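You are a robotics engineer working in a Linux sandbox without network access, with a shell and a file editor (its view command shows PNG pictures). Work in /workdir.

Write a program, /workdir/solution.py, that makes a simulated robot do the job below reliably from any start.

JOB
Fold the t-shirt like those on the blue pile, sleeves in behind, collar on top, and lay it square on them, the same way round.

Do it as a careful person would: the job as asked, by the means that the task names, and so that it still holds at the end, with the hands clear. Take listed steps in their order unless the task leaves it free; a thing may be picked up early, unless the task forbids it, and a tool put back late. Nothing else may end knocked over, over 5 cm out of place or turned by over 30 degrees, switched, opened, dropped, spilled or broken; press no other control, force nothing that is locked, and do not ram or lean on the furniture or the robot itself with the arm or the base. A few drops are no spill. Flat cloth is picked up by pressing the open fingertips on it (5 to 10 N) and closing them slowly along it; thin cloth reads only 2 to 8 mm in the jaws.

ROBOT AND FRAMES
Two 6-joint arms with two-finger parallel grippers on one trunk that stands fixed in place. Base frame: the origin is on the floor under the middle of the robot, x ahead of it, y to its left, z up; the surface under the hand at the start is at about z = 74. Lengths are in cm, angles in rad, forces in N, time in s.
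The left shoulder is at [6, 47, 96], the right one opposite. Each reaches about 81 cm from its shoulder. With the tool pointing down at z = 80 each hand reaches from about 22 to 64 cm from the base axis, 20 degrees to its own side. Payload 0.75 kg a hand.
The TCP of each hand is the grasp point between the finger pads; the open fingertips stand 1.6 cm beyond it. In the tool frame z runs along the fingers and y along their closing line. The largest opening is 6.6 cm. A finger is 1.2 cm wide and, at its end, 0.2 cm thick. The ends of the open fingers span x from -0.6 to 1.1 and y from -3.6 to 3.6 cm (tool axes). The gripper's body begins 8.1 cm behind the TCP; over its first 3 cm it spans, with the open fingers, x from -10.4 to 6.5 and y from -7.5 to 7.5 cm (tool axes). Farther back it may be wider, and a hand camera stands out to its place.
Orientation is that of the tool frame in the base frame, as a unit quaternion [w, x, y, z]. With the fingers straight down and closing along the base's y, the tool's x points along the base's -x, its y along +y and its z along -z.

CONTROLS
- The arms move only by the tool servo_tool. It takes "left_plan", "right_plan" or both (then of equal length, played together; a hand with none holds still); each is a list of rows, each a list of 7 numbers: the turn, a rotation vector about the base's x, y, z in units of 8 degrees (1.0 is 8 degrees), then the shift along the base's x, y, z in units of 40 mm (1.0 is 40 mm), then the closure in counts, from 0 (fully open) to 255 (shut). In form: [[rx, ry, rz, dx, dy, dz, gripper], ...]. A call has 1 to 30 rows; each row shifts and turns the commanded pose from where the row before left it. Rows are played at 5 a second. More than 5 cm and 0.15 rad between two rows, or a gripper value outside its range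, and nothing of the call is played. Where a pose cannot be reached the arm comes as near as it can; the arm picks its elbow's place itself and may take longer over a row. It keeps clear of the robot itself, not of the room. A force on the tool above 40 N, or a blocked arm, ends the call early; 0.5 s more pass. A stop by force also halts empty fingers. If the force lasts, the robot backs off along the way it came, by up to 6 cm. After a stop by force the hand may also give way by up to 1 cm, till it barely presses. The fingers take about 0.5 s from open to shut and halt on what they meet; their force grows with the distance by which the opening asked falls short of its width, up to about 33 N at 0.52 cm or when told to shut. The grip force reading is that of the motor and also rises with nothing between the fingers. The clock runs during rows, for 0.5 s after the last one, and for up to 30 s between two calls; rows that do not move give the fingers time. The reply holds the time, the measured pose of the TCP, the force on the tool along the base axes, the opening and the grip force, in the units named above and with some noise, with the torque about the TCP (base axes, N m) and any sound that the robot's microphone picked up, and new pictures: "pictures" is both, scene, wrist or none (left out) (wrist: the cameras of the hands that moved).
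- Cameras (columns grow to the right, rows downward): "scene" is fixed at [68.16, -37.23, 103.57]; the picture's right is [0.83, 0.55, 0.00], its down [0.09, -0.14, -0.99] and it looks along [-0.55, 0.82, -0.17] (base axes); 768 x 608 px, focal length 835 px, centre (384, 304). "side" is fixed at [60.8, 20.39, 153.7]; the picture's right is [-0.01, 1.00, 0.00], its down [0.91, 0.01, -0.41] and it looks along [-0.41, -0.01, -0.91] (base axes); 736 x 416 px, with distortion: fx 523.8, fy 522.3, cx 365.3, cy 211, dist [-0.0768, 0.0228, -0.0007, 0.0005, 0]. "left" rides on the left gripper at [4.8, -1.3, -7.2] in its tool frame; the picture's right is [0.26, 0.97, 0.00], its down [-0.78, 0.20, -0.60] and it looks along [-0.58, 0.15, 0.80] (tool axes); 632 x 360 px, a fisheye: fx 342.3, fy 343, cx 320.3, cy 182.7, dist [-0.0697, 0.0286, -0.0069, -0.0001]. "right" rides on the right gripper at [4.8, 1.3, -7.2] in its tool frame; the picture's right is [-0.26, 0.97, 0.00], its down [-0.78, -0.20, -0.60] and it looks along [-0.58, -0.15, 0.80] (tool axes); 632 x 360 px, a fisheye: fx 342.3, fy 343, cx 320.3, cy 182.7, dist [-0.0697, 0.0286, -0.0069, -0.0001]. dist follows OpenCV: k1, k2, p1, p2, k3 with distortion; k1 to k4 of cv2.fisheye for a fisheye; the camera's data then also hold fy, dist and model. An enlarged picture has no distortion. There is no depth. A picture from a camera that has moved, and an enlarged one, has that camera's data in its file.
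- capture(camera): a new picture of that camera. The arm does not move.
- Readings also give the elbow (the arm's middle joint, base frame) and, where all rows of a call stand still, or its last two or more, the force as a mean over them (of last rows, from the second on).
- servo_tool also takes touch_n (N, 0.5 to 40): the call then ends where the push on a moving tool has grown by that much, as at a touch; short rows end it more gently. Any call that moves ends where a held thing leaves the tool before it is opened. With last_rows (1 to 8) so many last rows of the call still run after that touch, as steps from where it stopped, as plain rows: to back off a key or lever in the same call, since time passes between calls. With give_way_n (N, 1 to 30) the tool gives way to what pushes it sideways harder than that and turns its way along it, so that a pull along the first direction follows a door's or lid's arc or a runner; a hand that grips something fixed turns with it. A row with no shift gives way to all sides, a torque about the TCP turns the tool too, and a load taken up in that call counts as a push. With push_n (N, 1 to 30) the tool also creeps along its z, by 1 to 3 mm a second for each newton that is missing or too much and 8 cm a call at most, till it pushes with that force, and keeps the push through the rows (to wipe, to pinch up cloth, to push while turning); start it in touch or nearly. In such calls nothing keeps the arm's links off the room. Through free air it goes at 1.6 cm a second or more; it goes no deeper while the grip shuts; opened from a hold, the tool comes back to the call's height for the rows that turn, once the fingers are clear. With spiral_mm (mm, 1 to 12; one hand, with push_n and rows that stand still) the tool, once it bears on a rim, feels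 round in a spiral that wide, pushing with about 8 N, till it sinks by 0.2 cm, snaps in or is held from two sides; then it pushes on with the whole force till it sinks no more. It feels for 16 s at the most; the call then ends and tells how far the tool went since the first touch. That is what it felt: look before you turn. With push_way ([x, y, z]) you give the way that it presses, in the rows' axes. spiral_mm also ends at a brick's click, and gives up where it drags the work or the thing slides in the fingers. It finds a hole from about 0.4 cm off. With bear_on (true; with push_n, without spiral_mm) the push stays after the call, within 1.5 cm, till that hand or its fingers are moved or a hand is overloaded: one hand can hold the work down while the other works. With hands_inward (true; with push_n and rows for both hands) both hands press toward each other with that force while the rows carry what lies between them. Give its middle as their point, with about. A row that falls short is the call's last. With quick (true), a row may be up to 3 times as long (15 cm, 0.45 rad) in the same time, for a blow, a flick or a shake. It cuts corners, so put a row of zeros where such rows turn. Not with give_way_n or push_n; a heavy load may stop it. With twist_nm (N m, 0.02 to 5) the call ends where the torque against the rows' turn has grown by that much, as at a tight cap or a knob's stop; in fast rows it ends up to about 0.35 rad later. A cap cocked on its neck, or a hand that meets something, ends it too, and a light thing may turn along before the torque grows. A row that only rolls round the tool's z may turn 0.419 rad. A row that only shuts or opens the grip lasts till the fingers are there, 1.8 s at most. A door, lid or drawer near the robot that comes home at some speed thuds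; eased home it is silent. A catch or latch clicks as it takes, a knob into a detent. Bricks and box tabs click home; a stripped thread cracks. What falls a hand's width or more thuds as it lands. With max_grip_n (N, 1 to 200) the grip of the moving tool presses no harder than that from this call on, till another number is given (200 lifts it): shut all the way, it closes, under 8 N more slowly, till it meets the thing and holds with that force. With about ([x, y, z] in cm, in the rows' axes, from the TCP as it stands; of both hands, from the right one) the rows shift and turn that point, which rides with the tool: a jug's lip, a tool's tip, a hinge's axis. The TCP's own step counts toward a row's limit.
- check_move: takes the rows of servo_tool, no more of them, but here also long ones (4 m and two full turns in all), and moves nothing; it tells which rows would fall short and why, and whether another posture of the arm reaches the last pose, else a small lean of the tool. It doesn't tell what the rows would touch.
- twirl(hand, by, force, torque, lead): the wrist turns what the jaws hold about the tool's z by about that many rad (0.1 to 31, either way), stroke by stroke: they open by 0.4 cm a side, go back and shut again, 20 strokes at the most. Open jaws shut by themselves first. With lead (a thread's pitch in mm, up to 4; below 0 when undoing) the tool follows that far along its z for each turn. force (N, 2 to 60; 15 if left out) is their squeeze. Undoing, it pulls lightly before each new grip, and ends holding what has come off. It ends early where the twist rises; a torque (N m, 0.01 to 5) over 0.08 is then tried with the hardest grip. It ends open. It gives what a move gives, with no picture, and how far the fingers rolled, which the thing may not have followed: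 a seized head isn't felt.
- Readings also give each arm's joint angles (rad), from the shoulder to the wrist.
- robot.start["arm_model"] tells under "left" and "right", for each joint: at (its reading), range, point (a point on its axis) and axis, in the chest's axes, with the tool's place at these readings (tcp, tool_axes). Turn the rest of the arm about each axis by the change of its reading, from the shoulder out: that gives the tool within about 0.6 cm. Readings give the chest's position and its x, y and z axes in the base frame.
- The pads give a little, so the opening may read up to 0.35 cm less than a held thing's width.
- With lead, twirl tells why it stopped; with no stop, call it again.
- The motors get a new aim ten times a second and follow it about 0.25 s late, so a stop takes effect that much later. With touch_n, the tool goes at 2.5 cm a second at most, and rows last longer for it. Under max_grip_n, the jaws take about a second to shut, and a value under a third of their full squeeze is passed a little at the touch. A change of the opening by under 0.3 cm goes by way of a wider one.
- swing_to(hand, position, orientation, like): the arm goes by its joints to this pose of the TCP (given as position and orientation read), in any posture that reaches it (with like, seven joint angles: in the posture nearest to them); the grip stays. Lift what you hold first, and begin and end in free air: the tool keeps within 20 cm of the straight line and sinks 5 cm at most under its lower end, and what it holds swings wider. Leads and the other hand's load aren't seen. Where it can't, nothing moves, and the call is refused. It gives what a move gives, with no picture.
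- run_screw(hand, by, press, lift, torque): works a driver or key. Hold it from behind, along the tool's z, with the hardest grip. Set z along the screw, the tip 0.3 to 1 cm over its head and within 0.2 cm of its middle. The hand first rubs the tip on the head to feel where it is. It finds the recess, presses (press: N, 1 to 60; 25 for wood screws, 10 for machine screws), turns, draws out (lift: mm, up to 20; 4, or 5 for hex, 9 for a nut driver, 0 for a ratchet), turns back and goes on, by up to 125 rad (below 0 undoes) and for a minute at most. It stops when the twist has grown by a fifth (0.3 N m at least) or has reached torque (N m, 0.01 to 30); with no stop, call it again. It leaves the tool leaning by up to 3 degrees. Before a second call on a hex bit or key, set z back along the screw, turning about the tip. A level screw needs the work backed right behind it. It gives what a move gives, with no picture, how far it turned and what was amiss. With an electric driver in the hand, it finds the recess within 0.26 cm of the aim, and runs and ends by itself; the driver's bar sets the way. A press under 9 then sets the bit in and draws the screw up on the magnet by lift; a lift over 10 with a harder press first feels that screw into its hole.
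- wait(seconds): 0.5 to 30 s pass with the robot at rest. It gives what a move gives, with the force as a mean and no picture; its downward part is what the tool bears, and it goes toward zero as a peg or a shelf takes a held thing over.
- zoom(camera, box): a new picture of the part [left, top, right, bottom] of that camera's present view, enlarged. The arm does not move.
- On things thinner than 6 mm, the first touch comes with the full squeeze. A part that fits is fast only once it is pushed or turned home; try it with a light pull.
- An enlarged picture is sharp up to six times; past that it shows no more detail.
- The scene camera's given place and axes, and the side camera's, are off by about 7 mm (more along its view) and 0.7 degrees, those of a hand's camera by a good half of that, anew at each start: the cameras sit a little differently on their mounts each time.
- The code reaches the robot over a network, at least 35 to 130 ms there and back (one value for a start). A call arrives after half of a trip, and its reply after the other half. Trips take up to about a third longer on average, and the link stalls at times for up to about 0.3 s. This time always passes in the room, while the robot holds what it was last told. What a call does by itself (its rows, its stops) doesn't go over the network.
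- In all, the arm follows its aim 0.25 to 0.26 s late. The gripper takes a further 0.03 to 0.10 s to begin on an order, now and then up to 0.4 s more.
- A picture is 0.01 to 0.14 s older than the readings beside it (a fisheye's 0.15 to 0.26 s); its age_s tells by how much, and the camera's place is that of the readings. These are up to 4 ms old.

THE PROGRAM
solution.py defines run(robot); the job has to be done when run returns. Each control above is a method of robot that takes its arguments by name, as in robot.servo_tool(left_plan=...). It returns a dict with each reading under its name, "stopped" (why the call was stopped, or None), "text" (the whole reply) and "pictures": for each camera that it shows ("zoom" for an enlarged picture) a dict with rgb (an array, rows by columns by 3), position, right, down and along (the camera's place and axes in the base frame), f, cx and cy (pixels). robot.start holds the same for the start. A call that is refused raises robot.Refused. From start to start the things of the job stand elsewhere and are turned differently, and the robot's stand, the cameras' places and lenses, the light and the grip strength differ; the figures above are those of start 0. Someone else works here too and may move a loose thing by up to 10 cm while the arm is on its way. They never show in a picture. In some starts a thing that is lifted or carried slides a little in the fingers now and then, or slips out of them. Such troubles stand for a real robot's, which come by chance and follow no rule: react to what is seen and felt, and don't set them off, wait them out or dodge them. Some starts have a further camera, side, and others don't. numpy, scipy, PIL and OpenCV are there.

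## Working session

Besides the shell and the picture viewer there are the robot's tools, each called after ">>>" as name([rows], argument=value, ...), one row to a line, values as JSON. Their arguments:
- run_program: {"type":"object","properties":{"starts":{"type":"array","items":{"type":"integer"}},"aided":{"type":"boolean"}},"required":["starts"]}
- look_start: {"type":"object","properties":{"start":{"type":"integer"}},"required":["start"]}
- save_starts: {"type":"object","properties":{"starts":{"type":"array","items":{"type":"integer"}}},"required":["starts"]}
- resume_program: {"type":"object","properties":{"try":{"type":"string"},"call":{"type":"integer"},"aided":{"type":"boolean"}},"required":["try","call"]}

Start 0 reads:
clock: 0.0
left_position: [34.45, 38.14, 103.65]
left_orientation: [-0.007, 0.001, 1.0, 0.003]
left_contact_force: [-0.3, -0.4, -0.6]
left_ft_torque: [-0.01, -0.02, -0.04]
left_opening: 6.59
left_grasp_force: 0.1
left_joint angles: [0.302, -0.188, 0.0, 1.857, -0.002, 1.487, 0.3]
left_elbow: [6.21, 46.92, 126.6]
right_position: [28.87, 0.58, 103.25]
right_orientation: [-0.003, -0.002, 1.0, -0.008]
right_contact_force: [-0.4, 0.0, -1.2]
right_ft_torque: [-0.03, 0.02, 0.01]
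right_opening: 6.59
right_grasp_force: 0.1
right_joint angles: [1.122, 0.733, 0.0, 0.534, 0.0, 1.892, 1.117]
right_elbow: [16.61, -24.9, 114.3]
chest position: [0.01, -0.0, 96.01]
chest axes: [[1.0, -0.0002, 0.0], [0.0002, 1.0, 0.0], [0.0, 0.0, 1.0]]
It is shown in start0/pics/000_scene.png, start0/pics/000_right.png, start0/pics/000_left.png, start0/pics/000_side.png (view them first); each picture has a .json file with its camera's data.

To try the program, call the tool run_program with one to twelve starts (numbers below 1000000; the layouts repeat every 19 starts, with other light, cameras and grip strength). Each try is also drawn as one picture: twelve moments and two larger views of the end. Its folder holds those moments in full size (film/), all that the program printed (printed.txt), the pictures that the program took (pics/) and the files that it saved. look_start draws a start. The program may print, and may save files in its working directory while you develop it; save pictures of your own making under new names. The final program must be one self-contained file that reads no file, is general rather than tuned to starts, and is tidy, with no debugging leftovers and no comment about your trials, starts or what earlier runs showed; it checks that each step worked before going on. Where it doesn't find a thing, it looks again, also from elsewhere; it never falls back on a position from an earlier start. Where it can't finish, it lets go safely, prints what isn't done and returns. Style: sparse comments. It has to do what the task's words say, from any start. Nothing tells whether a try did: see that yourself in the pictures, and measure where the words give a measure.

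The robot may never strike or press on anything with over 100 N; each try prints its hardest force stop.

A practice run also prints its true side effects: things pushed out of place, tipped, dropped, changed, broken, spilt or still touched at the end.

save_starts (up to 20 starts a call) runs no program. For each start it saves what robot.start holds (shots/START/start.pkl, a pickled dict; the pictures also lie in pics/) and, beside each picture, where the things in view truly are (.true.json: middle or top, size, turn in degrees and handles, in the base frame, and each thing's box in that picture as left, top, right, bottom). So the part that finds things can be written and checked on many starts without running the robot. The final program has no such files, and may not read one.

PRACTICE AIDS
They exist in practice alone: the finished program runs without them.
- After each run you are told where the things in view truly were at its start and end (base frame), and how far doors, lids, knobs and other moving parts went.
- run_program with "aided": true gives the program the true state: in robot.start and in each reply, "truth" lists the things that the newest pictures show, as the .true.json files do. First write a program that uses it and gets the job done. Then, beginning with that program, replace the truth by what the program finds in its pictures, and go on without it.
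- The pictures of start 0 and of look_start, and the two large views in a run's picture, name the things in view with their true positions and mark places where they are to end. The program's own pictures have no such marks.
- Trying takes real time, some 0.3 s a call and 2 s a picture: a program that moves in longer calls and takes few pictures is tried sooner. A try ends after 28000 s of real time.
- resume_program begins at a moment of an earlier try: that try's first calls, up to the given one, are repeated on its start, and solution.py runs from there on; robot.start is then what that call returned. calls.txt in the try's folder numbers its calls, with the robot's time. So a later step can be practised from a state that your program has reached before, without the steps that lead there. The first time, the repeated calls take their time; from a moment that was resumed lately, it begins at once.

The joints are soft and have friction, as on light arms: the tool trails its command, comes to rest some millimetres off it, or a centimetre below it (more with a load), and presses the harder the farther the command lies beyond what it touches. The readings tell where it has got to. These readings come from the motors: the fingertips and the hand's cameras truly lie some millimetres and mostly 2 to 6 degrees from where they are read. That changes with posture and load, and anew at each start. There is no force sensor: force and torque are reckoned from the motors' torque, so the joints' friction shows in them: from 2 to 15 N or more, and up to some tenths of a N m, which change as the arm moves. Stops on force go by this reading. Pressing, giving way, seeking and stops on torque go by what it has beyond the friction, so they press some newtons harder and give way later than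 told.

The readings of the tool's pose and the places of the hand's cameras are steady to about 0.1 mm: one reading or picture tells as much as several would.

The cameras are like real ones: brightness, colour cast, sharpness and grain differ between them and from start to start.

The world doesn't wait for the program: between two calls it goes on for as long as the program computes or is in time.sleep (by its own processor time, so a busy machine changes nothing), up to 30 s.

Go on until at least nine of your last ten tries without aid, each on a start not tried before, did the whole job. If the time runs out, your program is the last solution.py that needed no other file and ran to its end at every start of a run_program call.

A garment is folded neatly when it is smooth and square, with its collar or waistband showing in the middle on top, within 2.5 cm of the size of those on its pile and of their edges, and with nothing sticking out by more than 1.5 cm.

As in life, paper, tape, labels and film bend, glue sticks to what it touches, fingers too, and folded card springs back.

```bash
cd /workdir; ls -laR . | head -50; cat start0/pics/*.json; nproc; free -g; python3 -c "import cv2, scipy, numpy; print(cv2.__version__, scipy.__version__, numpy.__version__)"; pip list 2>/dev/null
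```

```text
.:
total 16
drwxr-xr-x  4 agent agent 4096 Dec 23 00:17 .
drwxr-xr-x 22 root  root  4096 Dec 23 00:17 ..
drwxr-xr-x  2 agent agent 4096 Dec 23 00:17 pics
drwxr-xr-x  3 agent agent 4096 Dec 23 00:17 start0

./pics:
total 8
drwxr-xr-x 2 agent agent 4096 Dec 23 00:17 .
drwxr-xr-x 4 agent agent 4096 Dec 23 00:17 ..

./start0:
total 12
drwxr-xr-x 3 agent agent 4096 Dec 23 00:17 .
drwxr-xr-x 4 agent agent 4096 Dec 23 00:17 ..
drwxr-xr-x 2 agent agent 4096 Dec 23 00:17 pics

./start0/pics:
total 1640
drwxr-xr-x 2 agent agent   4096 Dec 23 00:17 .
drwxr-xr-x 3 agent agent   4096 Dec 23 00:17 ..
-rw-r--r-- 1 agent agent    272 Jan  1  1970 000_left.json
-rw-r--r-- 1 agent agent 322511 Jan  1  1970 000_left.png
-rw-r--r-- 1 agent agent    274 Jan  1  1970 000_right.json
-rw-r--r-- 1 agent agent 294286 Jan  1  1970 000_right.png
-rw-r--r-- 1 agent agent    195 Jan  1  1970 000_scene.json
-rw-r--r-- 1 agent agent 586979 Jan  1  1970 000_scene.png
-rw-r--r-- 1 agent agent    273 Jan  1  1970 000_side.json
-rw-r--r-- 1 agent agent 442700 Jan  1  1970 000_side.png
{"position": [29.7, 36.81, 111.06], "right": [-0.2541, 0.9671, 0.0095], "down": [0.7839, 0.2001, 0.5878], "along": [0.5666, 0.1568, -0.809], "f": 342.3, "cx": 320.3, "cy": 182.7, "fy": 343.0, "dist": [-0.0697, 0.0286, -0.0069, -0.0001], "model": "fisheye", "age_s": 0.235}{"position": [24.08, 1.85, 110.57], "right": [0.2519, 0.9676, -0.0169], "down": [0.7806, -0.1928, 0.5945], "along": [0.572, -0.1629, -0.8039], "f": 342.3, "cx": 320.3, "cy": 182.7, "fy": 343.0, "dist": [-0.0697, 0.0286, -0.0069, -0.0001], "model": "fisheye", "age_s": 0.221}{"position": [68.16, -37.23, 103.57], "right": [0.8331, 0.5531, 0.0], "down": [0.0944, -0.1421, -0.9853], "along": [-0.545, 0.8209, -0.1706], "f": 835.2, "cx": 384.0, "cy": 304.0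, "age_s": 0.028}{"position": [60.8, 20.39, 153.7], "right": [-0.0144, 0.9999, 0.0], "down": [0.9132, 0.0131, -0.4074], "along": [-0.4074, -0.0059, -0.9132], "f": 523.8, "cx": 365.3, "cy": 211.0, "fy": 522.3, "dist": [-0.0768, 0.0228, -0.0007, 0.0005, 0], "model": "radial", "age_s": 0.026}2
               total        used        free      shared  buff/cache   available
Mem:               3           0           3           0           0           3
Swap:              0           0           0
4.12.0 1.16.1 2.3.5
```

View /workdir/start0/pics/000_scene.png

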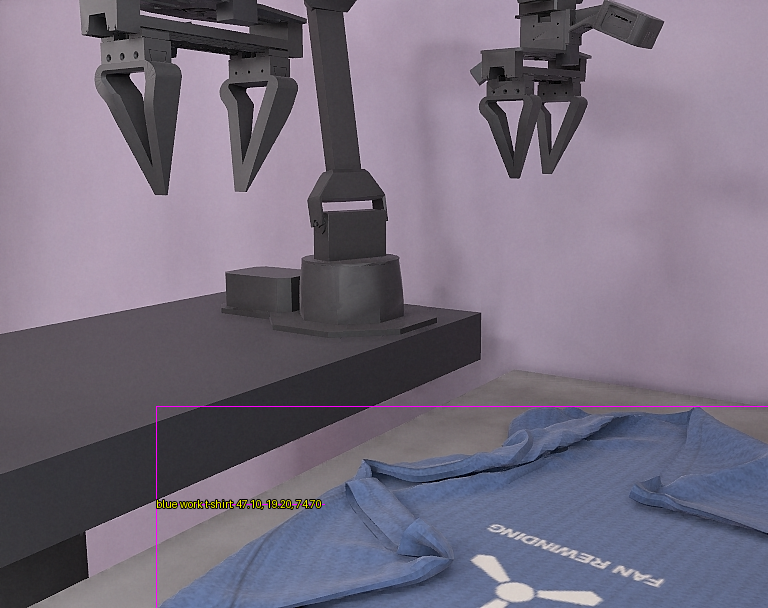

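View /workdir/start0/pics/000_side.png

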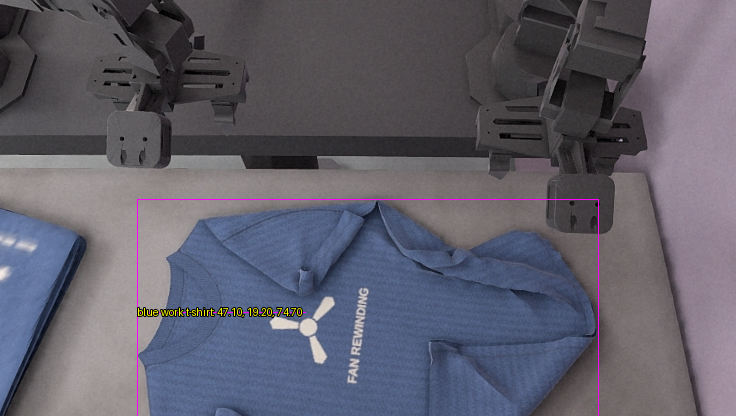

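View /workdir/start0/pics/000_right.png

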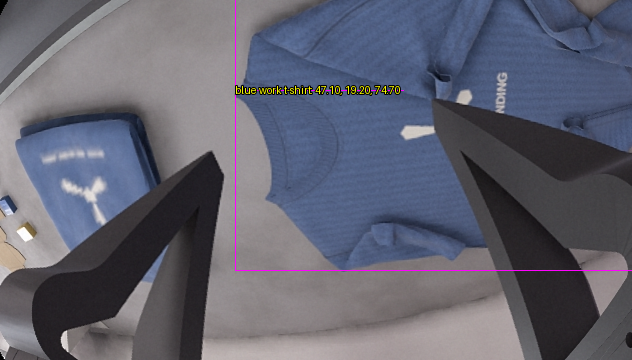

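View /workdir/start0/pics/000_left.png

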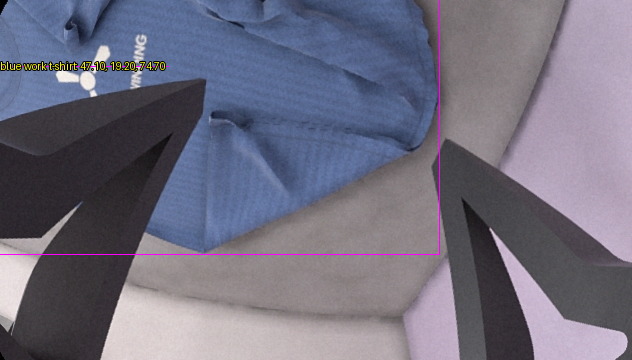

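>>> save_starts(starts=[0,1,2,3,4,5,6,7,8,9,10,11,12,13,14,15,16,17,18])

```text
shots/0: start.pkl, pics/000_scene.true.json, pics/000_right.true.json, pics/000_left.true.json, pics/000_side.true.json
shots/1: start.pkl, pics/000_scene.true.json, pics/000_right.true.json, pics/000_left.true.json, pics/000_side.true.json
shots/2: start.pkl, pics/000_scene.true.json, pics/000_right.true.json, pics/000_left.true.json, pics/000_side.true.json
shots/3: start.pkl, pics/000_scene.true.json, pics/000_right.true.json, pics/000_left.true.json, pics/000_side.true.json
shots/4: start.pkl, pics/000_scene.true.json, pics/000_right.true.json, pics/000_left.true.json, pics/000_side.true.json
shots/5: start.pkl, pics/000_scene.true.json, pics/000_right.true.json, pics/000_left.true.json, pics/000_side.true.json
shots/6: start.pkl, pics/000_scene.true.json, pics/000_right.true.json, pics/000_left.true.json, pics/000_side.true.json
shots/7: start.pkl, pics/000_scene.true.json, pics/000_right.true.json, pics/000_left.true.json, pics/000_side.true.json
shots/8: start.pkl, pics/000_scene.true.json, pics/000_right.true.json, pics/000_left.true.json, pics/000_side.true.json
shots/9: start.pkl, pics/000_scene.true.json, pics/000_right.true.json, pics/000_left.true.json, pics/000_side.true.json
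shots/10: start.pkl, pics/000_scene.true.json, pics/000_right.true.json, pics/000_left.true.json, pics/000_side.true.json
shots/11: start.pkl, pics/000_scene.true.json, pics/000_right.true.json, pics/000_left.true.json, pics/000_side.true.json
shots/12: start.pkl, pics/000_scene.true.json, pics/000_right.true.json, pics/000_left.true.json, pics/000_side.true.json
shots/13: start.pkl, pics/000_scene.true.json, pics/000_right.true.json, pics/000_left.true.json, pics/000_side.true.json
shots/14: start.pkl, pics/000_scene.true.json, pics/000_right.true.json, pics/000_left.true.json, pics/000_side.true.json
shots/15: start.pkl, pics/000_scene.true.json, pics/000_right.true.json, pics/000_left.true.json, pics/000_side.true.json
shots/16: start.pkl, pics/000_scene.true.json, pics/000_right.true.json, pics/000_left.true.json, pics/000_side.true.json
shots/17: start.pkl, pics/000_scene.true.json, pics/000_right.true.json, pics/000_left.true.json, pics/000_side.true.json
shots/18: start.pkl, pics/000_scene.true.json, pics/000_right.true.json, pics/000_left.true.json, pics/000_side.true.json
```

```bash
cd /workdir; ls shots/0 shots/0/pics; for f in shots/0/pics/*.true.json; do echo $f; cat $f; echo; done; python3 -c "
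import pickle
d=pickle.load(open('shots/0/start.pkl','rb'))
for k,v in d.items():
    if k=='pictures':
        for c,p in v.items(): print(c,{a:(b if a!='rgb' else b.shape) for a,b in p.items()})
    else: print(k,repr(v))
"
```

```text
shots/0:
pics
start.pkl

shots/0/pics:
000_left.json
000_left.png
000_left.true.json
000_right.json
000_right.png
000_right.true.json
000_scene.json
000_scene.png
000_scene.true.json
000_side.json
000_side.png
000_side.true.json
shots/0/pics/000_left.true.json
{"time_s": 0.0, "things": [{"name": "blue work t-shirt", "centre": [47.1, 19.2, 74.7], "corners": [[69.7, 30.2, 76.5], [30.1, 48.2, 74.3], [28.6, -6.8, 75.3], [65.3, -8.3, 74.6]], "top_z": 77.8, "own_corners": [[48.1, 29.9, 76.7], [31.4, 47.8, 74.2], [40.4, 10.3, 77.1], [58.8, -0.5, 76.2]], "lies_open": 0.67, "neck": [42.9, -10.5, 74.2], "box": [-44, -127, 439, 254]}]}
shots/0/pics/000_right.true.json
{"time_s": 0.0, "things": [{"name": "blue work t-shirt", "centre": [47.1, 19.2, 74.7], "corners": [[69.7, 30.2, 76.5], [30.1, 48.2, 74.3], [28.6, -6.8, 75.3], [65.3, -8.3, 74.6]], "top_z": 77.8, "own_corners": [[48.1, 29.9, 76.7], [31.4, 47.8, 74.2], [40.4, 10.3, 77.1], [58.8, -0.5, 76.2]], "lies_open": 0.67, "neck": [42.9, -10.5, 74.2], "box": [235, -88, 676, 270]}]}
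shots/0/pics/000_scene.true.json
{"time_s": 0.0, "things": [{"name": "blue work t-shirt", "centre": [47.1, 19.2, 74.7], "corners": [[69.7, 30.2, 76.5], [30.1, 48.2, 74.3], [28.6, -6.8, 75.3], [65.3, -8.3, 74.6]], "top_z": 77.8, "own_corners": [[48.1, 29.9, 76.7], [31.4, 47.8, 74.2], [40.4, 10.3, 77.1], [58.8, -0.5, 76.2]], "lies_open": 0.67, "neck": [42.9, -10.5, 74.2], "box": [156, 406, 768, 608]}]}
shots/0/pics/000_side.true.json
{"time_s": 0.0, "things": [{"name": "blue work t-shirt", "centre": [47.1, 19.2, 74.7], "corners": [[69.7, 30.2, 76.5], [30.1, 48.2, 74.3], [28.6, -6.8, 75.3], [65.3, -8.3, 74.6]], "top_z": 77.8, "own_corners": [[48.1, 29.9, 76.7], [31.4, 47.8, 74.2], [40.4, 10.3, 77.1], [58.8, -0.5, 76.2]], "lies_open": 0.67, "neck": [42.9, -10.5, 74.2], "box": [137, 199, 598, 426]}]}
stopped None
text 'clock: 0.0\nleft_position: [34.45, 38.14, 103.65]\nleft_orientation: [-0.007, 0.001, 1.0, 0.003]\nleft_contact_force: [-0.3, -0.4, -0.6]\nleft_ft_torque: [-0.01, -0.02, -0.04]\nleft_opening: 6.59\nleft_grasp_force: 0.1\nleft_joint angles: [0.302, -0.188, 0.0, 1.857, -0.002, 1.487, 0.3]\nleft_elbow: [6.21, 46.92, 126.6]\nright_position: [28.87, 0.58, 103.25]\nright_orientation: [-0.003, -0.002, 1.0, -0.008]\nright_contact_force: [-0.4, 0.0, -1.2]\nright_ft_torque: [-0.03, 0.02, 0.01]\nright_opening: 6.59\nright_grasp_force: 0.1\nright_joint angles: [1.122, 0.733, 0.0, 0.534, 0.0, 1.892, 1.117]\nright_elbow: [16.61, -24.9, 114.3]\nchest position: [0.01, -0.0, 96.01]\nchest axes: [[1.0, -0.0002, 0.0], [0.0002, 1.0, 0.0], [0.0, 0.0, 1.0]]'
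clock 0.0
left_position [34.45, 38.14, 103.65]
left_orientation [-0.007, 0.001, 1.0, 0.003]
left_contact_force [-0.3, -0.4, -0.6]
left_ft_torque [-0.01, -0.02, -0.04]
left_opening 6.59
left_grasp_force 0.1
left_joint angles [0.302, -0.188, 0.0, 1.857, -0.002, 1.487, 0.3]
left_elbow [6.21, 46.92, 126.6]
right_position [28.87, 0.58, 103.25]
right_orientation [-0.003, -0.002, 1.0, -0.008]
right_contact_force [-0.4, 0.0, -1.2]
right_ft_torque [-0.03, 0.02, 0.01]
right_opening 6.59
right_grasp_force 0.1
right_joint angles [1.122, 0.733, 0.0, 0.534, 0.0, 1.892, 1.117]
right_elbow [16.61, -24.9, 114.3]
chest position [0.01, -0.0, 96.01]
chest axes [[1.0, -0.0002, 0.0], [0.0002, 1.0, 0.0], [0.0, 0.0, 1.0]]
scene {'position': array([ 68.16, -37.23, 103.57]), 'right': array([0.8331, 0.5531, 0.    ]), 'down': array([ 0.0944, -0.1421, -0.9853]), 'along': array([-0.545 ,  0.8209, -0.1706]), 'f': 835.2, 'cx': 384.0, 'cy': 304.0, 'age_s': 0.028, 'rgb': (608, 768, 3)}
right {'position': array([ 24.08,   1.85, 110.57]), 'right': array([ 0.2519,  0.9676, -0.0169]), 'down': array([ 0.7806, -0.1928,  0.5945]), 'along': array([ 0.572 , -0.1629, -0.8039]), 'f': 342.3, 'cx': 320.3, 'cy': 182.7, 'fy': 343.0, 'dist': array([-0.0697,  0.0286, -0.0069, -0.0001]), 'model': 'fisheye', 'age_s': 0.221, 'rgb': (360, 632, 3)}
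left {'position': array([ 29.7 ,  36.81, 111.06]), 'right': array([-0.2541,  0.9671,  0.0095]), 'down': array([0.7839, 0.2001, 0.5878]), 'along': array([ 0.5666,  0.1568, -0.809 ]), 'f': 342.3, 'cx': 320.3, 'cy': 182.7, 'fy': 343.0, 'dist': array([-0.0697,  0.0286, -0.0069, -0.0001]), 'model': 'fisheye', 'age_s': 0.235, 'rgb': (360, 632, 3)}
side {'position': array([ 60.8 ,  20.39, 153.7 ]), 'right': array([-0.0144,  0.9999,  0.    ]), 'down': array([ 0.9132,  0.0131, -0.4074]), 'along': array([-0.4074, -0.0059, -0.9132]), 'f': 523.8, 'cx': 365.3, 'cy': 211.0, 'fy': 522.3, 'dist': array([-0.0768,  0.0228, -0.0007,  0.0005,  0.    ]), 'model': 'radial', 'age_s': 0.026, 'rgb': (416, 736, 3)}
arm_model {'left': {'at': [0.30281, -0.18815, 0.0, 1.85755, -0.0014, 1.48772, 0.30002], 'range': [[-3.05433, 3.05433], [-1.81514, 1.22173], [0.0, 0.0], [0.03491, 3.10669], [-3.05433, 3.05433], [-1.8326, 2.19911], [-3.05433, 3.05433]], 'point': [[6.0, 47.0, -4.8], [6.0, 47.0, 0.0], [6.0, 47.0, 0.0], [6.23, 46.93, 30.58], [25.22, 41.0, 28.62], [34.72, 38.03, 27.63], [34.57, 38.09, 17.16]], 'axis': [[0.0, 0.0, -1.0], [0.2982, 0.9545, 0.0], [0.0, 0.0, 0.0], [0.2982, 0.9545, 0.0], [-0.9499, 0.2967, 0.0984], [0.2983, 0.9545, 0.0013], [0.0145, -0.0059, 0.9999]], 'slides': [False, False, False, False, False, False, False], 'tcp': [34.44, 38.15, 7.66], 'tool_axes': [[-0.9999, 0.002, 0.0137], [0.0021, 1.0, 0.0059], [-0.0137, 0.0059, -0.9999]]}, 'right': {'at': [1.12277, 0.73391, 0.0, 0.53477, 0.00035, 1.89124, 1.11788], 'range': [[-3.05433, 3.05433], [-1.81514, 1.22173], [0.0, 0.0], [0.03491, 3.10669], [-3.05433, 3.05433], [-1.8326, 2.19911], [-3.05433, 3.05433]], 'point': [[6.0, -47.0, -4.81], [6.0, -47.0, 0.0], [6.0, -47.0, 0.0], [16.62, -24.91, 18.29], [24.89, -7.7, 24.24], [29.03, 0.91, 27.22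], [28.94, 0.74, 16.75]], 'axis': [[0.0, 0.0, 1.0], [-0.9013, 0.4332, 0.0], [0.0, 0.0, 0.0], [-0.9013, 0.4332, 0.0], [0.4136, 0.8604, 0.2977], [-0.9013, 0.4331, 0.0003], [-0.0082, -0.0164, -0.9998]], 'slides': [False, False, False, False, False, False, False], 'tcp': [28.87, 0.58, 7.25], 'tool_axes': [[-1.0, -0.0041, 0.0074], [-0.0042, 0.9999, -0.0163], [-0.0074, -0.0163, -0.9998]]}}
```

```bash
cd /workdir; python3 -c "
import pickle,json,cv2,numpy as np
for s in range(19):
    d=pickle.load(open(f'shots/{s}/start.pkl','rb'))
    things={}
    for c in d['pictures']:
        for t in json.load(open(f'shots/{s}/pics/000_{c}.true.json'))['things']:
            t.pop('box',None); things[t['name']]=t
    print(s,d['left_position'],d['right_position'],d['chest position'],d['chest axes'][0], d['arm_model']['left']['point'][1])
    for c in ('scene','side'):
        p=d['pictures'][c]; print('   ',c,p['position'],p['along'],p['f'],p['rgb'].shape)
    p=d['pictures']['left']; print('    left',p['f'],p['rgb'].shape,p.get('model'))
    for t in things.values(): print('   ',t)
for c in ('side','scene','right','left'):
    ims=[]
    for s in range(19):
        d=pickle.load(open(f'shots/{s}/start.pkl','rb'))
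        im=cv2.resize(d['pictures'][c]['rgb'][:,:,::-1],(490,280),interpolation=cv2.INTER_AREA).copy()
        cv2.putText(im,str(s),(5,25),0,0.8,(0,255,255),2); ims.append(im)
    ims.append(ims[0]*0)
    cv2.imwrite(f'pics/all_{c}.png',np.vstack([np.hstack(ims[i*4:i*4+4]) for i in range(5)]))
"
```

```text
0 [34.45, 38.14, 103.65] [28.87, 0.58, 103.25] [0.01, -0.0, 96.01] [1.0, -0.0002, 0.0] [6.0, 47.0, 0.0]
    scene [ 68.16 -37.23 103.57] [-0.545   0.8209 -0.1706] 835.2 (608, 768, 3)
    side [ 60.8   20.39 153.7 ] [-0.4074 -0.0059 -0.9132] 523.8 (416, 736, 3)
    left 342.3 (360, 632, 3) fisheye
    {'name': 'blue work t-shirt', 'centre': [47.1, 19.2, 74.7], 'corners': [[69.7, 30.2, 76.5], [30.1, 48.2, 74.3], [28.6, -6.8, 75.3], [65.3, -8.3, 74.6]], 'top_z': 77.8, 'own_corners': [[48.1, 29.9, 76.7], [31.4, 47.8, 74.2], [40.4, 10.3, 77.1], [58.8, -0.5, 76.2]], 'lies_open': 0.67, 'neck': [42.9, -10.5, 74.2]}
1 [36.73, 29.64, 100.61] [34.45, -7.28, 103.57] [-0.01, 0.0, 96.0] [1.0, -0.0002, 0.0] [6.0, 47.0, 0.0]
    scene [-12.22  45.32 117.48] [ 0.7925 -0.5165 -0.3243] 835.2 (608, 768, 3)
    side [ 51.83  21.13 156.54] [-0.2058 -0.2167 -0.9543] 523.8 (416, 736, 3)
    left 342.3 (360, 632, 3) fisheye
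    {'name': 'blue work t-shirt', 'centre': [51.6, 13.2, 74.7], 'corners': [[73.5, -11.3, 74.6], [73.6, 26.2, 76.9], [32.1, 41.1, 75.5], [37.0, -15.1, 75.3]], 'top_z': 77.8, 'own_corners': [[51.1, 23.9, 76.7], [31.9, 39.3, 74.2], [46.3, 3.5, 77.1], [66.1, -4.6, 76.2]], 'lies_open': 0.67, 'neck': [51.7, -16.8, 74.2]}
2 [38.08, 33.25, 102.74] [34.04, -8.88, 96.98] [-0.01, 0.0, 96.01] [1.0, 0.0, 0.0] [6.0, 47.0, 0.0]
    scene [ 63.43 -48.5  102.64] [-0.4443  0.8838 -0.1468] 835.2 (608, 768, 3)
    side [ 29.25   6.93 159.93] [ 0.091   0.0219 -0.9956] 523.8 (416, 736, 3)
    left 342.3 (360, 632, 3) fisheye
    {'name': 'blue work t-shirt', 'centre': [47.2, 14.1, 74.7], 'corners': [[70.2, -9.5, 74.6], [68.7, 28.0, 76.9], [25.2, 39.5, 74.3], [33.8, -14.8, 75.3]], 'top_z': 77.8, 'own_corners': [[46.3, 24.8, 76.7], [26.6, 39.4, 74.2], [42.3, 4.2, 77.1], [62.4, -3.1, 76.2]], 'lies_open': 0.67, 'neck': [48.6, -15.9, 74.2]}
    {'name': 'folded blue t-shirt', 'centre': [51.0, -40.3, 74.9], 'size': [28.6, 37.2, 2.0], 'yaw': -83.0, 'tilt': 0, 'foot_top_z': [73.6, 76.2]}
3 [31.85, 27.05, 107.02] [28.15, -6.21, 105.84] [0.0, -0.01, 96.0] [1.0, 0.0, 0.0] [6.0, 47.0, 0.0]
    scene [ 57.08 -51.02 111.18] [-0.3214  0.9067 -0.273 ] 835.2 (608, 768, 3)
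    side [ 52.83  14.22 157.44] [-0.2773 -0.0391 -0.96  ] 523.8 (416, 736, 3)
    left 342.3 (360, 632, 3) fisheye
    {'name': 'blue work t-shirt', 'centre': [51.9, 12.0, 74.7], 'corners': [[75.9, -10.6, 74.6], [72.8, 26.8, 76.9], [28.8, 36.5, 74.3], [39.8, -17.5, 75.3]], 'top_z': 77.8, 'own_corners': [[50.5, 22.6, 76.7], [30.2, 36.4, 74.2], [47.4, 1.9, 77.1], [67.8, -4.5, 76.2]], 'lies_open': 0.67, 'neck': [54.6, -17.9, 74.2]}
4 [34.11, 38.75, 103.57] [28.76, 1.33, 97.66] [0.02, 0.01, 96.02] [1.0, 0.0, 0.0] [6.0, 47.0, 0.0]
    scene [ 39.56 -44.4  106.43] [-0.184   0.9602 -0.2103] 835.2 (608, 768, 3)
    side [  2.77  17.91 153.26] [ 0.4721  0.0374 -0.8807] 523.8 (416, 736, 3)
    left 342.3 (360, 632, 3) fisheye
    {'name': 'blue work t-shirt', 'centre': [41.7, 17.2, 74.7], 'corners': [[62.9, -8.1, 74.6], [64.2, 29.4, 76.9], [21.6, 44.1, 74.3], [26.2, -10.7, 75.3]], 'top_z': 77.8, 'own_corners': [[41.6, 27.9, 76.7], [23.0, 43.9, 74.2], [36.1, 7.6, 77.1], [55.6, -1.1, 76.2]], 'lies_open': 0.67, 'neck': [40.9, -12.9, 74.2]}
5 [37.71, 25.44, 105.63] [34.33, -7.71, 99.34] [-0.0, -0.0, 96.0] [1.0, -0.0002, 0.0] [6.0, 47.0, 0.0]
    scene [ 74.17 -41.67 108.43] [-0.6014  0.7599 -0.2465] 835.2 (608, 768, 3)
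    side [ 58.88   8.15 153.91] [-0.3822  0.031  -0.9236] 523.8 (416, 736, 3)
    left 342.3 (360, 632, 3) fisheye
    {'name': 'blue work t-shirt', 'centre': [47.9, 11.4, 74.7], 'corners': [[71.6, 20.8, 76.9], [32.9, 41.9, 75.4], [29.1, -14.4, 75.3], [65.7, -16.3, 74.6]], 'top_z': 77.8, 'own_corners': [[49.0, 22.1, 76.7], [32.5, 40.2, 74.2], [41.1, 2.6, 77.1], [59.4, -8.5, 76.2]], 'lies_open': 0.67, 'neck': [43.3, -18.3, 74.2]}
    {'name': 'folded blue t-shirt', 'centre': [44.9, -42.3, 74.9], 'size': [28.6, 37.2, 2.0], 'yaw': -107.0, 'tilt': 0, 'foot_top_z': [73.6, 76.2]}
6 [40.68, 25.13, 98.92] [28.24, -5.89, 107.46] [-0.01, -0.0, 96.0] [1.0, -0.0002, 0.0] [6.0, 47.0, 0.0]
    scene [-11.78  51.44 114.25] [ 0.724  -0.6312 -0.2783] 835.2 (608, 768, 3)
    side [ 21.06   7.88 157.61] [ 0.2079  0.1098 -0.972 ] 523.8 (416, 736, 3)
    left 342.3 (360, 632, 3) fisheye
    {'name': 'blue work t-shirt', 'centre': [50.5, 10.0, 74.7], 'corners': [[73.2, 21.8, 76.9], [32.5, 38.8, 75.4], [34.5, -17.6, 75.3], [71.2, -15.7, 74.6]], 'top_z': 77.8, 'own_corners': [[50.5, 20.7, 76.7], [32.3, 37.0, 74.2], [44.7, 0.5, 77.1], [64.0, -8.6, 76.2]], 'lies_open': 0.67, 'neck': [49.1, -20.0, 74.2]}
7 [33.78, 24.58, 102.73] [28.63, -3.63, 103.69] [-0.01, -0.0, 96.01] [1.0, -0.0002, 0.0] [6.0, 47.0, 0.0]
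    scene [ 29.47 -85.89 120.35] [ 0.0399  0.9632 -0.2659] 835.2 (608, 768, 3)
    side [ 51.92   7.75 155.44] [-0.2938  0.042  -0.9549] 523.8 (416, 736, 3)
    left 342.3 (360, 632, 3) fisheye
    {'name': 'blue work t-shirt', 'centre': [46.6, 12.0, 74.7], 'corners': [[69.7, 21.9, 76.5], [31.0, 41.8, 74.3], [26.9, -13.0, 75.3], [63.5, -16.3, 74.6]], 'top_z': 77.8, 'own_corners': [[48.1, 22.6, 76.7], [32.3, 41.4, 74.2], [39.5, 3.5, 77.1], [57.4, -8.2, 76.2]], 'lies_open': 0.67, 'neck': [41.0, -17.5, 74.2]}
8 [41.9, 34.64, 101.14] [28.5, -4.14, 104.73] [-0.01, 0.0, 96.0] [1.0, -0.0002, 0.0] [6.0, 47.0, 0.0]
    scene [ 41.84 -51.75 105.04] [-0.1212  0.9757 -0.1827] 835.2 (608, 768, 3)
    side [ 38.23  10.23 160.42] [-0.0702 -0.035  -0.9969] 523.8 (416, 736, 3)
    left 342.3 (360, 632, 3) fisheye
    {'name': 'blue work t-shirt', 'centre': [49.6, 12.6, 74.7], 'corners': [[72.0, -11.5, 74.6], [71.4, 26.1, 76.9], [28.1, 38.5, 74.3], [35.6, -16.0, 75.3]], 'top_z': 77.8, 'own_corners': [[48.9, 23.3, 76.7], [29.5, 38.3, 74.2], [44.5, 2.8, 77.1], [64.4, -4.9, 76.2]], 'lies_open': 0.67, 'neck': [50.3, -17.4, 74.2]}
9 [34.37, 23.8, 103.34] [28.58, -3.59, 106.69] [0.0, -0.0, 95.99] [1.0, -0.0002, 0.0] [6.0, 47.0, 0.0]
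    scene [ 72.53 -37.08 118.59] [-0.5918  0.7031 -0.3942] 835.2 (608, 768, 3)
    side [ 13.17   2.32 154.84] [ 0.3634  0.1492 -0.9196] 523.8 (416, 736, 3)
    left 342.3 (360, 632, 3) fisheye
    {'name': 'blue work t-shirt', 'centre': [47.0, 15.9, 74.7], 'corners': [[69.6, 26.8, 76.5], [30.1, 45.0, 74.3], [28.4, -10.0, 75.3], [65.0, -11.6, 74.6]], 'top_z': 77.8, 'own_corners': [[48.0, 26.6, 76.7], [31.4, 44.6, 74.2], [40.3, 7.1, 77.1], [58.6, -3.9, 76.2]], 'lies_open': 0.68, 'neck': [42.7, -13.8, 74.2]}
10 [47.0, 30.26, 97.1] [35.09, -3.2, 99.86] [0.01, 0.0, 96.01] [1.0, -0.0002, 0.0] [6.0, 47.0, 0.0]
    scene [ 50.65 -49.02 104.03] [-0.2763  0.9445 -0.1775] 835.2 (608, 768, 3)
    side [1.4160e+01 2.0000e-02 1.5323e+02] [ 0.368   0.1655 -0.915 ] 523.8 (416, 736, 3)
    left 342.3 (360, 632, 3) fisheye
    {'name': 'blue work t-shirt', 'centre': [44.3, 10.7, 74.7], 'corners': [[65.8, -14.2, 74.6], [66.5, 23.4, 76.9], [23.7, 37.4, 74.3], [29.2, -17.4, 75.3]], 'top_z': 77.8, 'own_corners': [[43.9, 21.4, 76.7], [25.1, 37.2, 74.2], [38.8, 1.1, 77.1], [58.4, -7.3, 76.2]], 'lies_open': 0.67, 'neck': [43.9, -19.3, 74.2]}
11 [35.18, 22.62, 107.9] [28.03, -6.97, 107.18] [-0.01, 0.01, 96.0] [1.0, 0.0, 0.0] [6.0, 47.0, 0.0]
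    scene [ 76.3   51.72 117.27] [-0.6527 -0.6347 -0.4138] 808.9 (608, 768, 3)
    side [ 20.52  -3.59 155.97] [ 0.2282  0.2417 -0.9431] 523.8 (416, 736, 3)
    left 342.3 (360, 632, 3) fisheye
    {'name': 'blue work t-shirt', 'centre': [44.8, 13.6, 74.7], 'corners': [[66.9, 25.7, 76.5], [26.4, 41.7, 74.3], [27.7, -13.3, 75.3], [64.4, -12.9, 74.6]], 'top_z': 77.8, 'own_corners': [[45.3, 24.3, 76.7], [27.7, 41.4, 74.2], [38.6, 4.4, 77.1], [57.6, -5.5, 76.2]], 'lies_open': 0.68, 'neck': [42.2, -16.3, 74.2]}
12 [41.62, 31.57, 98.8] [28.4, -5.06, 95.01] [0.0, 0.01, 96.0] [1.0, -0.0002, 0.0] [6.0, 47.0, 0.0]
    scene [ 65.68 -43.98 102.83] [-0.5048  0.8482 -0.1603] 835.2 (608, 768, 3)
    side [ 20.07  13.55 156.53] [ 0.2158  0.0626 -0.9744] 523.8 (416, 736, 3)
    left 342.3 (360, 632, 3) fisheye
    {'name': 'blue work t-shirt', 'centre': [47.5, 13.4, 74.7], 'corners': [[71.7, 21.5, 76.9], [34.3, 44.7, 75.4], [27.3, -11.3, 75.3], [63.8, -15.2, 74.6]], 'top_z': 77.8, 'own_corners': [[49.2, 24.0, 76.7], [33.7, 43.1, 74.2], [40.2, 5.0, 77.1], [57.9, -7.0, 76.2]], 'lies_open': 0.68, 'neck': [41.3, -16.0, 74.2]}
13 [39.43, 28.62, 104.66] [35.0, -4.06, 101.85] [-0.01, -0.0, 96.0] [1.0, -0.0002, 0.0] [6.0, 47.0, 0.0]
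    scene [ 48.28 -48.46 113.22] [-0.2354  0.9236 -0.3025] 835.2 (608, 768, 3)
    side [ 21.3   14.44 156.55] [ 0.254  -0.0341 -0.9666] 523.8 (416, 736, 3)
    left 342.3 (360, 632, 3) fisheye
    {'name': 'blue work t-shirt', 'centre': [45.2, 13.7, 74.7], 'corners': [[68.2, -9.9, 74.6], [66.8, 27.6, 76.9], [23.2, 39.1, 74.3], [31.8, -15.2, 75.3]], 'top_z': 77.8, 'own_corners': [[44.3, 24.4, 76.7], [24.6, 39.0, 74.2], [40.3, 3.8, 77.1], [60.4, -3.5, 76.2]], 'lies_open': 0.67, 'neck': [46.6, -16.3, 74.2]}
14 [34.72, 23.12, 104.75] [35.08, -2.49, 96.9] [-0.01, 0.0, 96.0] [1.0, -0.0002, 0.0] [6.0, 47.0, 0.0]
    scene [ 46.51 -50.68 116.39] [-0.1936  0.9214 -0.3369] 835.2 (608, 768, 3)
    side [ 22.06   9.63 157.7 ] [ 0.1837  0.0738 -0.9802] 523.8 (416, 736, 3)
    left 342.3 (360, 632, 3) fisheye
    {'name': 'blue work t-shirt', 'centre': [49.1, 14.0, 74.7], 'corners': [[71.7, 25.1, 76.5], [31.9, 42.9, 74.3], [30.7, -12.1, 75.3], [67.4, -13.4, 74.6]], 'top_z': 77.8, 'own_corners': [[50.0, 24.7, 76.7], [33.3, 42.6, 74.2], [42.4, 5.1, 77.1], [60.9, -5.7, 76.2]], 'lies_open': 0.67, 'neck': [45.0, -15.8, 74.2]}
15 [34.35, 29.58, 101.5] [34.46, -7.35, 99.5] [-0.01, 0.0, 95.99] [1.0, 0.0, 0.0] [6.0, 47.0, 0.0]
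    scene [-20.03  47.35 101.53] [ 0.8446 -0.522  -0.119 ] 835.2 (608, 768, 3)
    side [ 38.65   6.74 158.03] [-0.0809  0.031  -0.9962] 523.8 (416, 736, 3)
    left 342.3 (360, 632, 3) fisheye
    {'name': 'blue work t-shirt', 'centre': [47.8, 13.0, 74.7], 'corners': [[71.9, -9.5, 74.6], [68.6, 27.9, 76.9], [24.6, 37.3, 74.3], [35.8, -16.5, 75.3]], 'top_z': 77.8, 'own_corners': [[46.4, 23.6, 76.7], [25.9, 37.3, 74.2], [43.4, 2.8, 77.1], [63.8, -3.5, 76.2]], 'lies_open': 0.67, 'neck': [50.6, -16.9, 74.2]}
16 [44.97, 38.87, 100.8] [28.1, -6.41, 105.3] [0.01, -0.0, 96.0] [1.0, -0.0002, 0.0] [6.0, 47.0, 0.0]
    scene [ 43.57 -53.13 104.88] [-0.1585  0.9719 -0.1742] 835.2 (608, 768, 3)
    side [ 22.66  19.98 162.14] [ 0.1932  0.0091 -0.9811] 523.8 (416, 736, 3)
    left 342.3 (360, 632, 3) fisheye
    {'name': 'blue work t-shirt', 'centre': [46.4, 13.5, 74.7], 'corners': [[69.9, -9.6, 74.6], [66.2, 29.0, 76.5], [23.7, 38.4, 74.3], [33.7, -15.7, 75.3]], 'top_z': 77.8, 'own_corners': [[45.2, 24.2, 76.7], [25.1, 38.3, 74.2], [41.7, 3.5, 77.1], [62.0, -3.3, 76.2]], 'lies_open': 0.68, 'neck': [48.5, -16.4, 74.2]}
17 [35.21, 22.51, 106.12] [34.09, -8.72, 99.99] [-0.01, 0.01, 95.99] [1.0, -0.0002, 0.0] [6.0, 47.0, 0.0]
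    scene [ 67.19 -51.18 102.18] [-0.4547  0.8806 -0.1336] 835.2 (608, 768, 3)
    side [ 57.09  10.7  155.91] [-0.3485 -0.0419 -0.9364] 523.8 (416, 736, 3)
    left 342.3 (360, 632, 3) fisheye
    {'name': 'blue work t-shirt', 'centre': [47.7, 14.4, 74.7], 'corners': [[71.9, 22.5, 76.9], [34.5, 45.7, 75.4], [27.5, -10.3, 75.3], [64.0, -14.2, 74.6]], 'top_z': 77.8, 'own_corners': [[49.4, 25.0, 76.7], [33.9, 44.1, 74.2], [40.4, 6.0, 77.1], [58.1, -6.0, 76.2]], 'lies_open': 0.67, 'neck': [41.5, -15.0, 74.2]}
    {'name': 'folded blue t-shirt', 'centre': [43.5, -45.7, 76.9], 'size': [28.6, 37.2, 2.0], 'yaw': -77.0, 'tilt': 0, 'foot_top_z': [76.0, 77.9]}
18 [42.93, 39.06, 104.09] [28.77, -2.61, 106.36] [-0.01, 0.0, 96.01] [1.0, -0.0002, 0.0] [6.0, 47.0, 0.0]
    scene [ 74.66 -76.19 112.78] [-0.3931  0.8969 -0.2025] 835.2 (608, 768, 3)
    side [ 27.44   9.23 160.97] [ 0.1681  0.15   -0.9743] 485.8 (416, 736, 3)
    left 342.3 (360, 632, 3) fisheye
    {'name': 'blue work t-shirt', 'centre': [47.7, 16.0, 74.7], 'corners': [[70.2, -8.1, 74.6], [69.5, 29.5, 76.9], [26.2, 41.9, 74.3], [33.8, -12.6, 75.3]], 'top_z': 77.8, 'own_corners': [[47.0, 26.7, 76.7], [27.5, 41.7, 74.2], [42.6, 6.2, 77.1], [62.6, -1.5, 76.2]], 'lies_open': 0.67, 'neck': [48.5, -14.0, 74.2]}
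```

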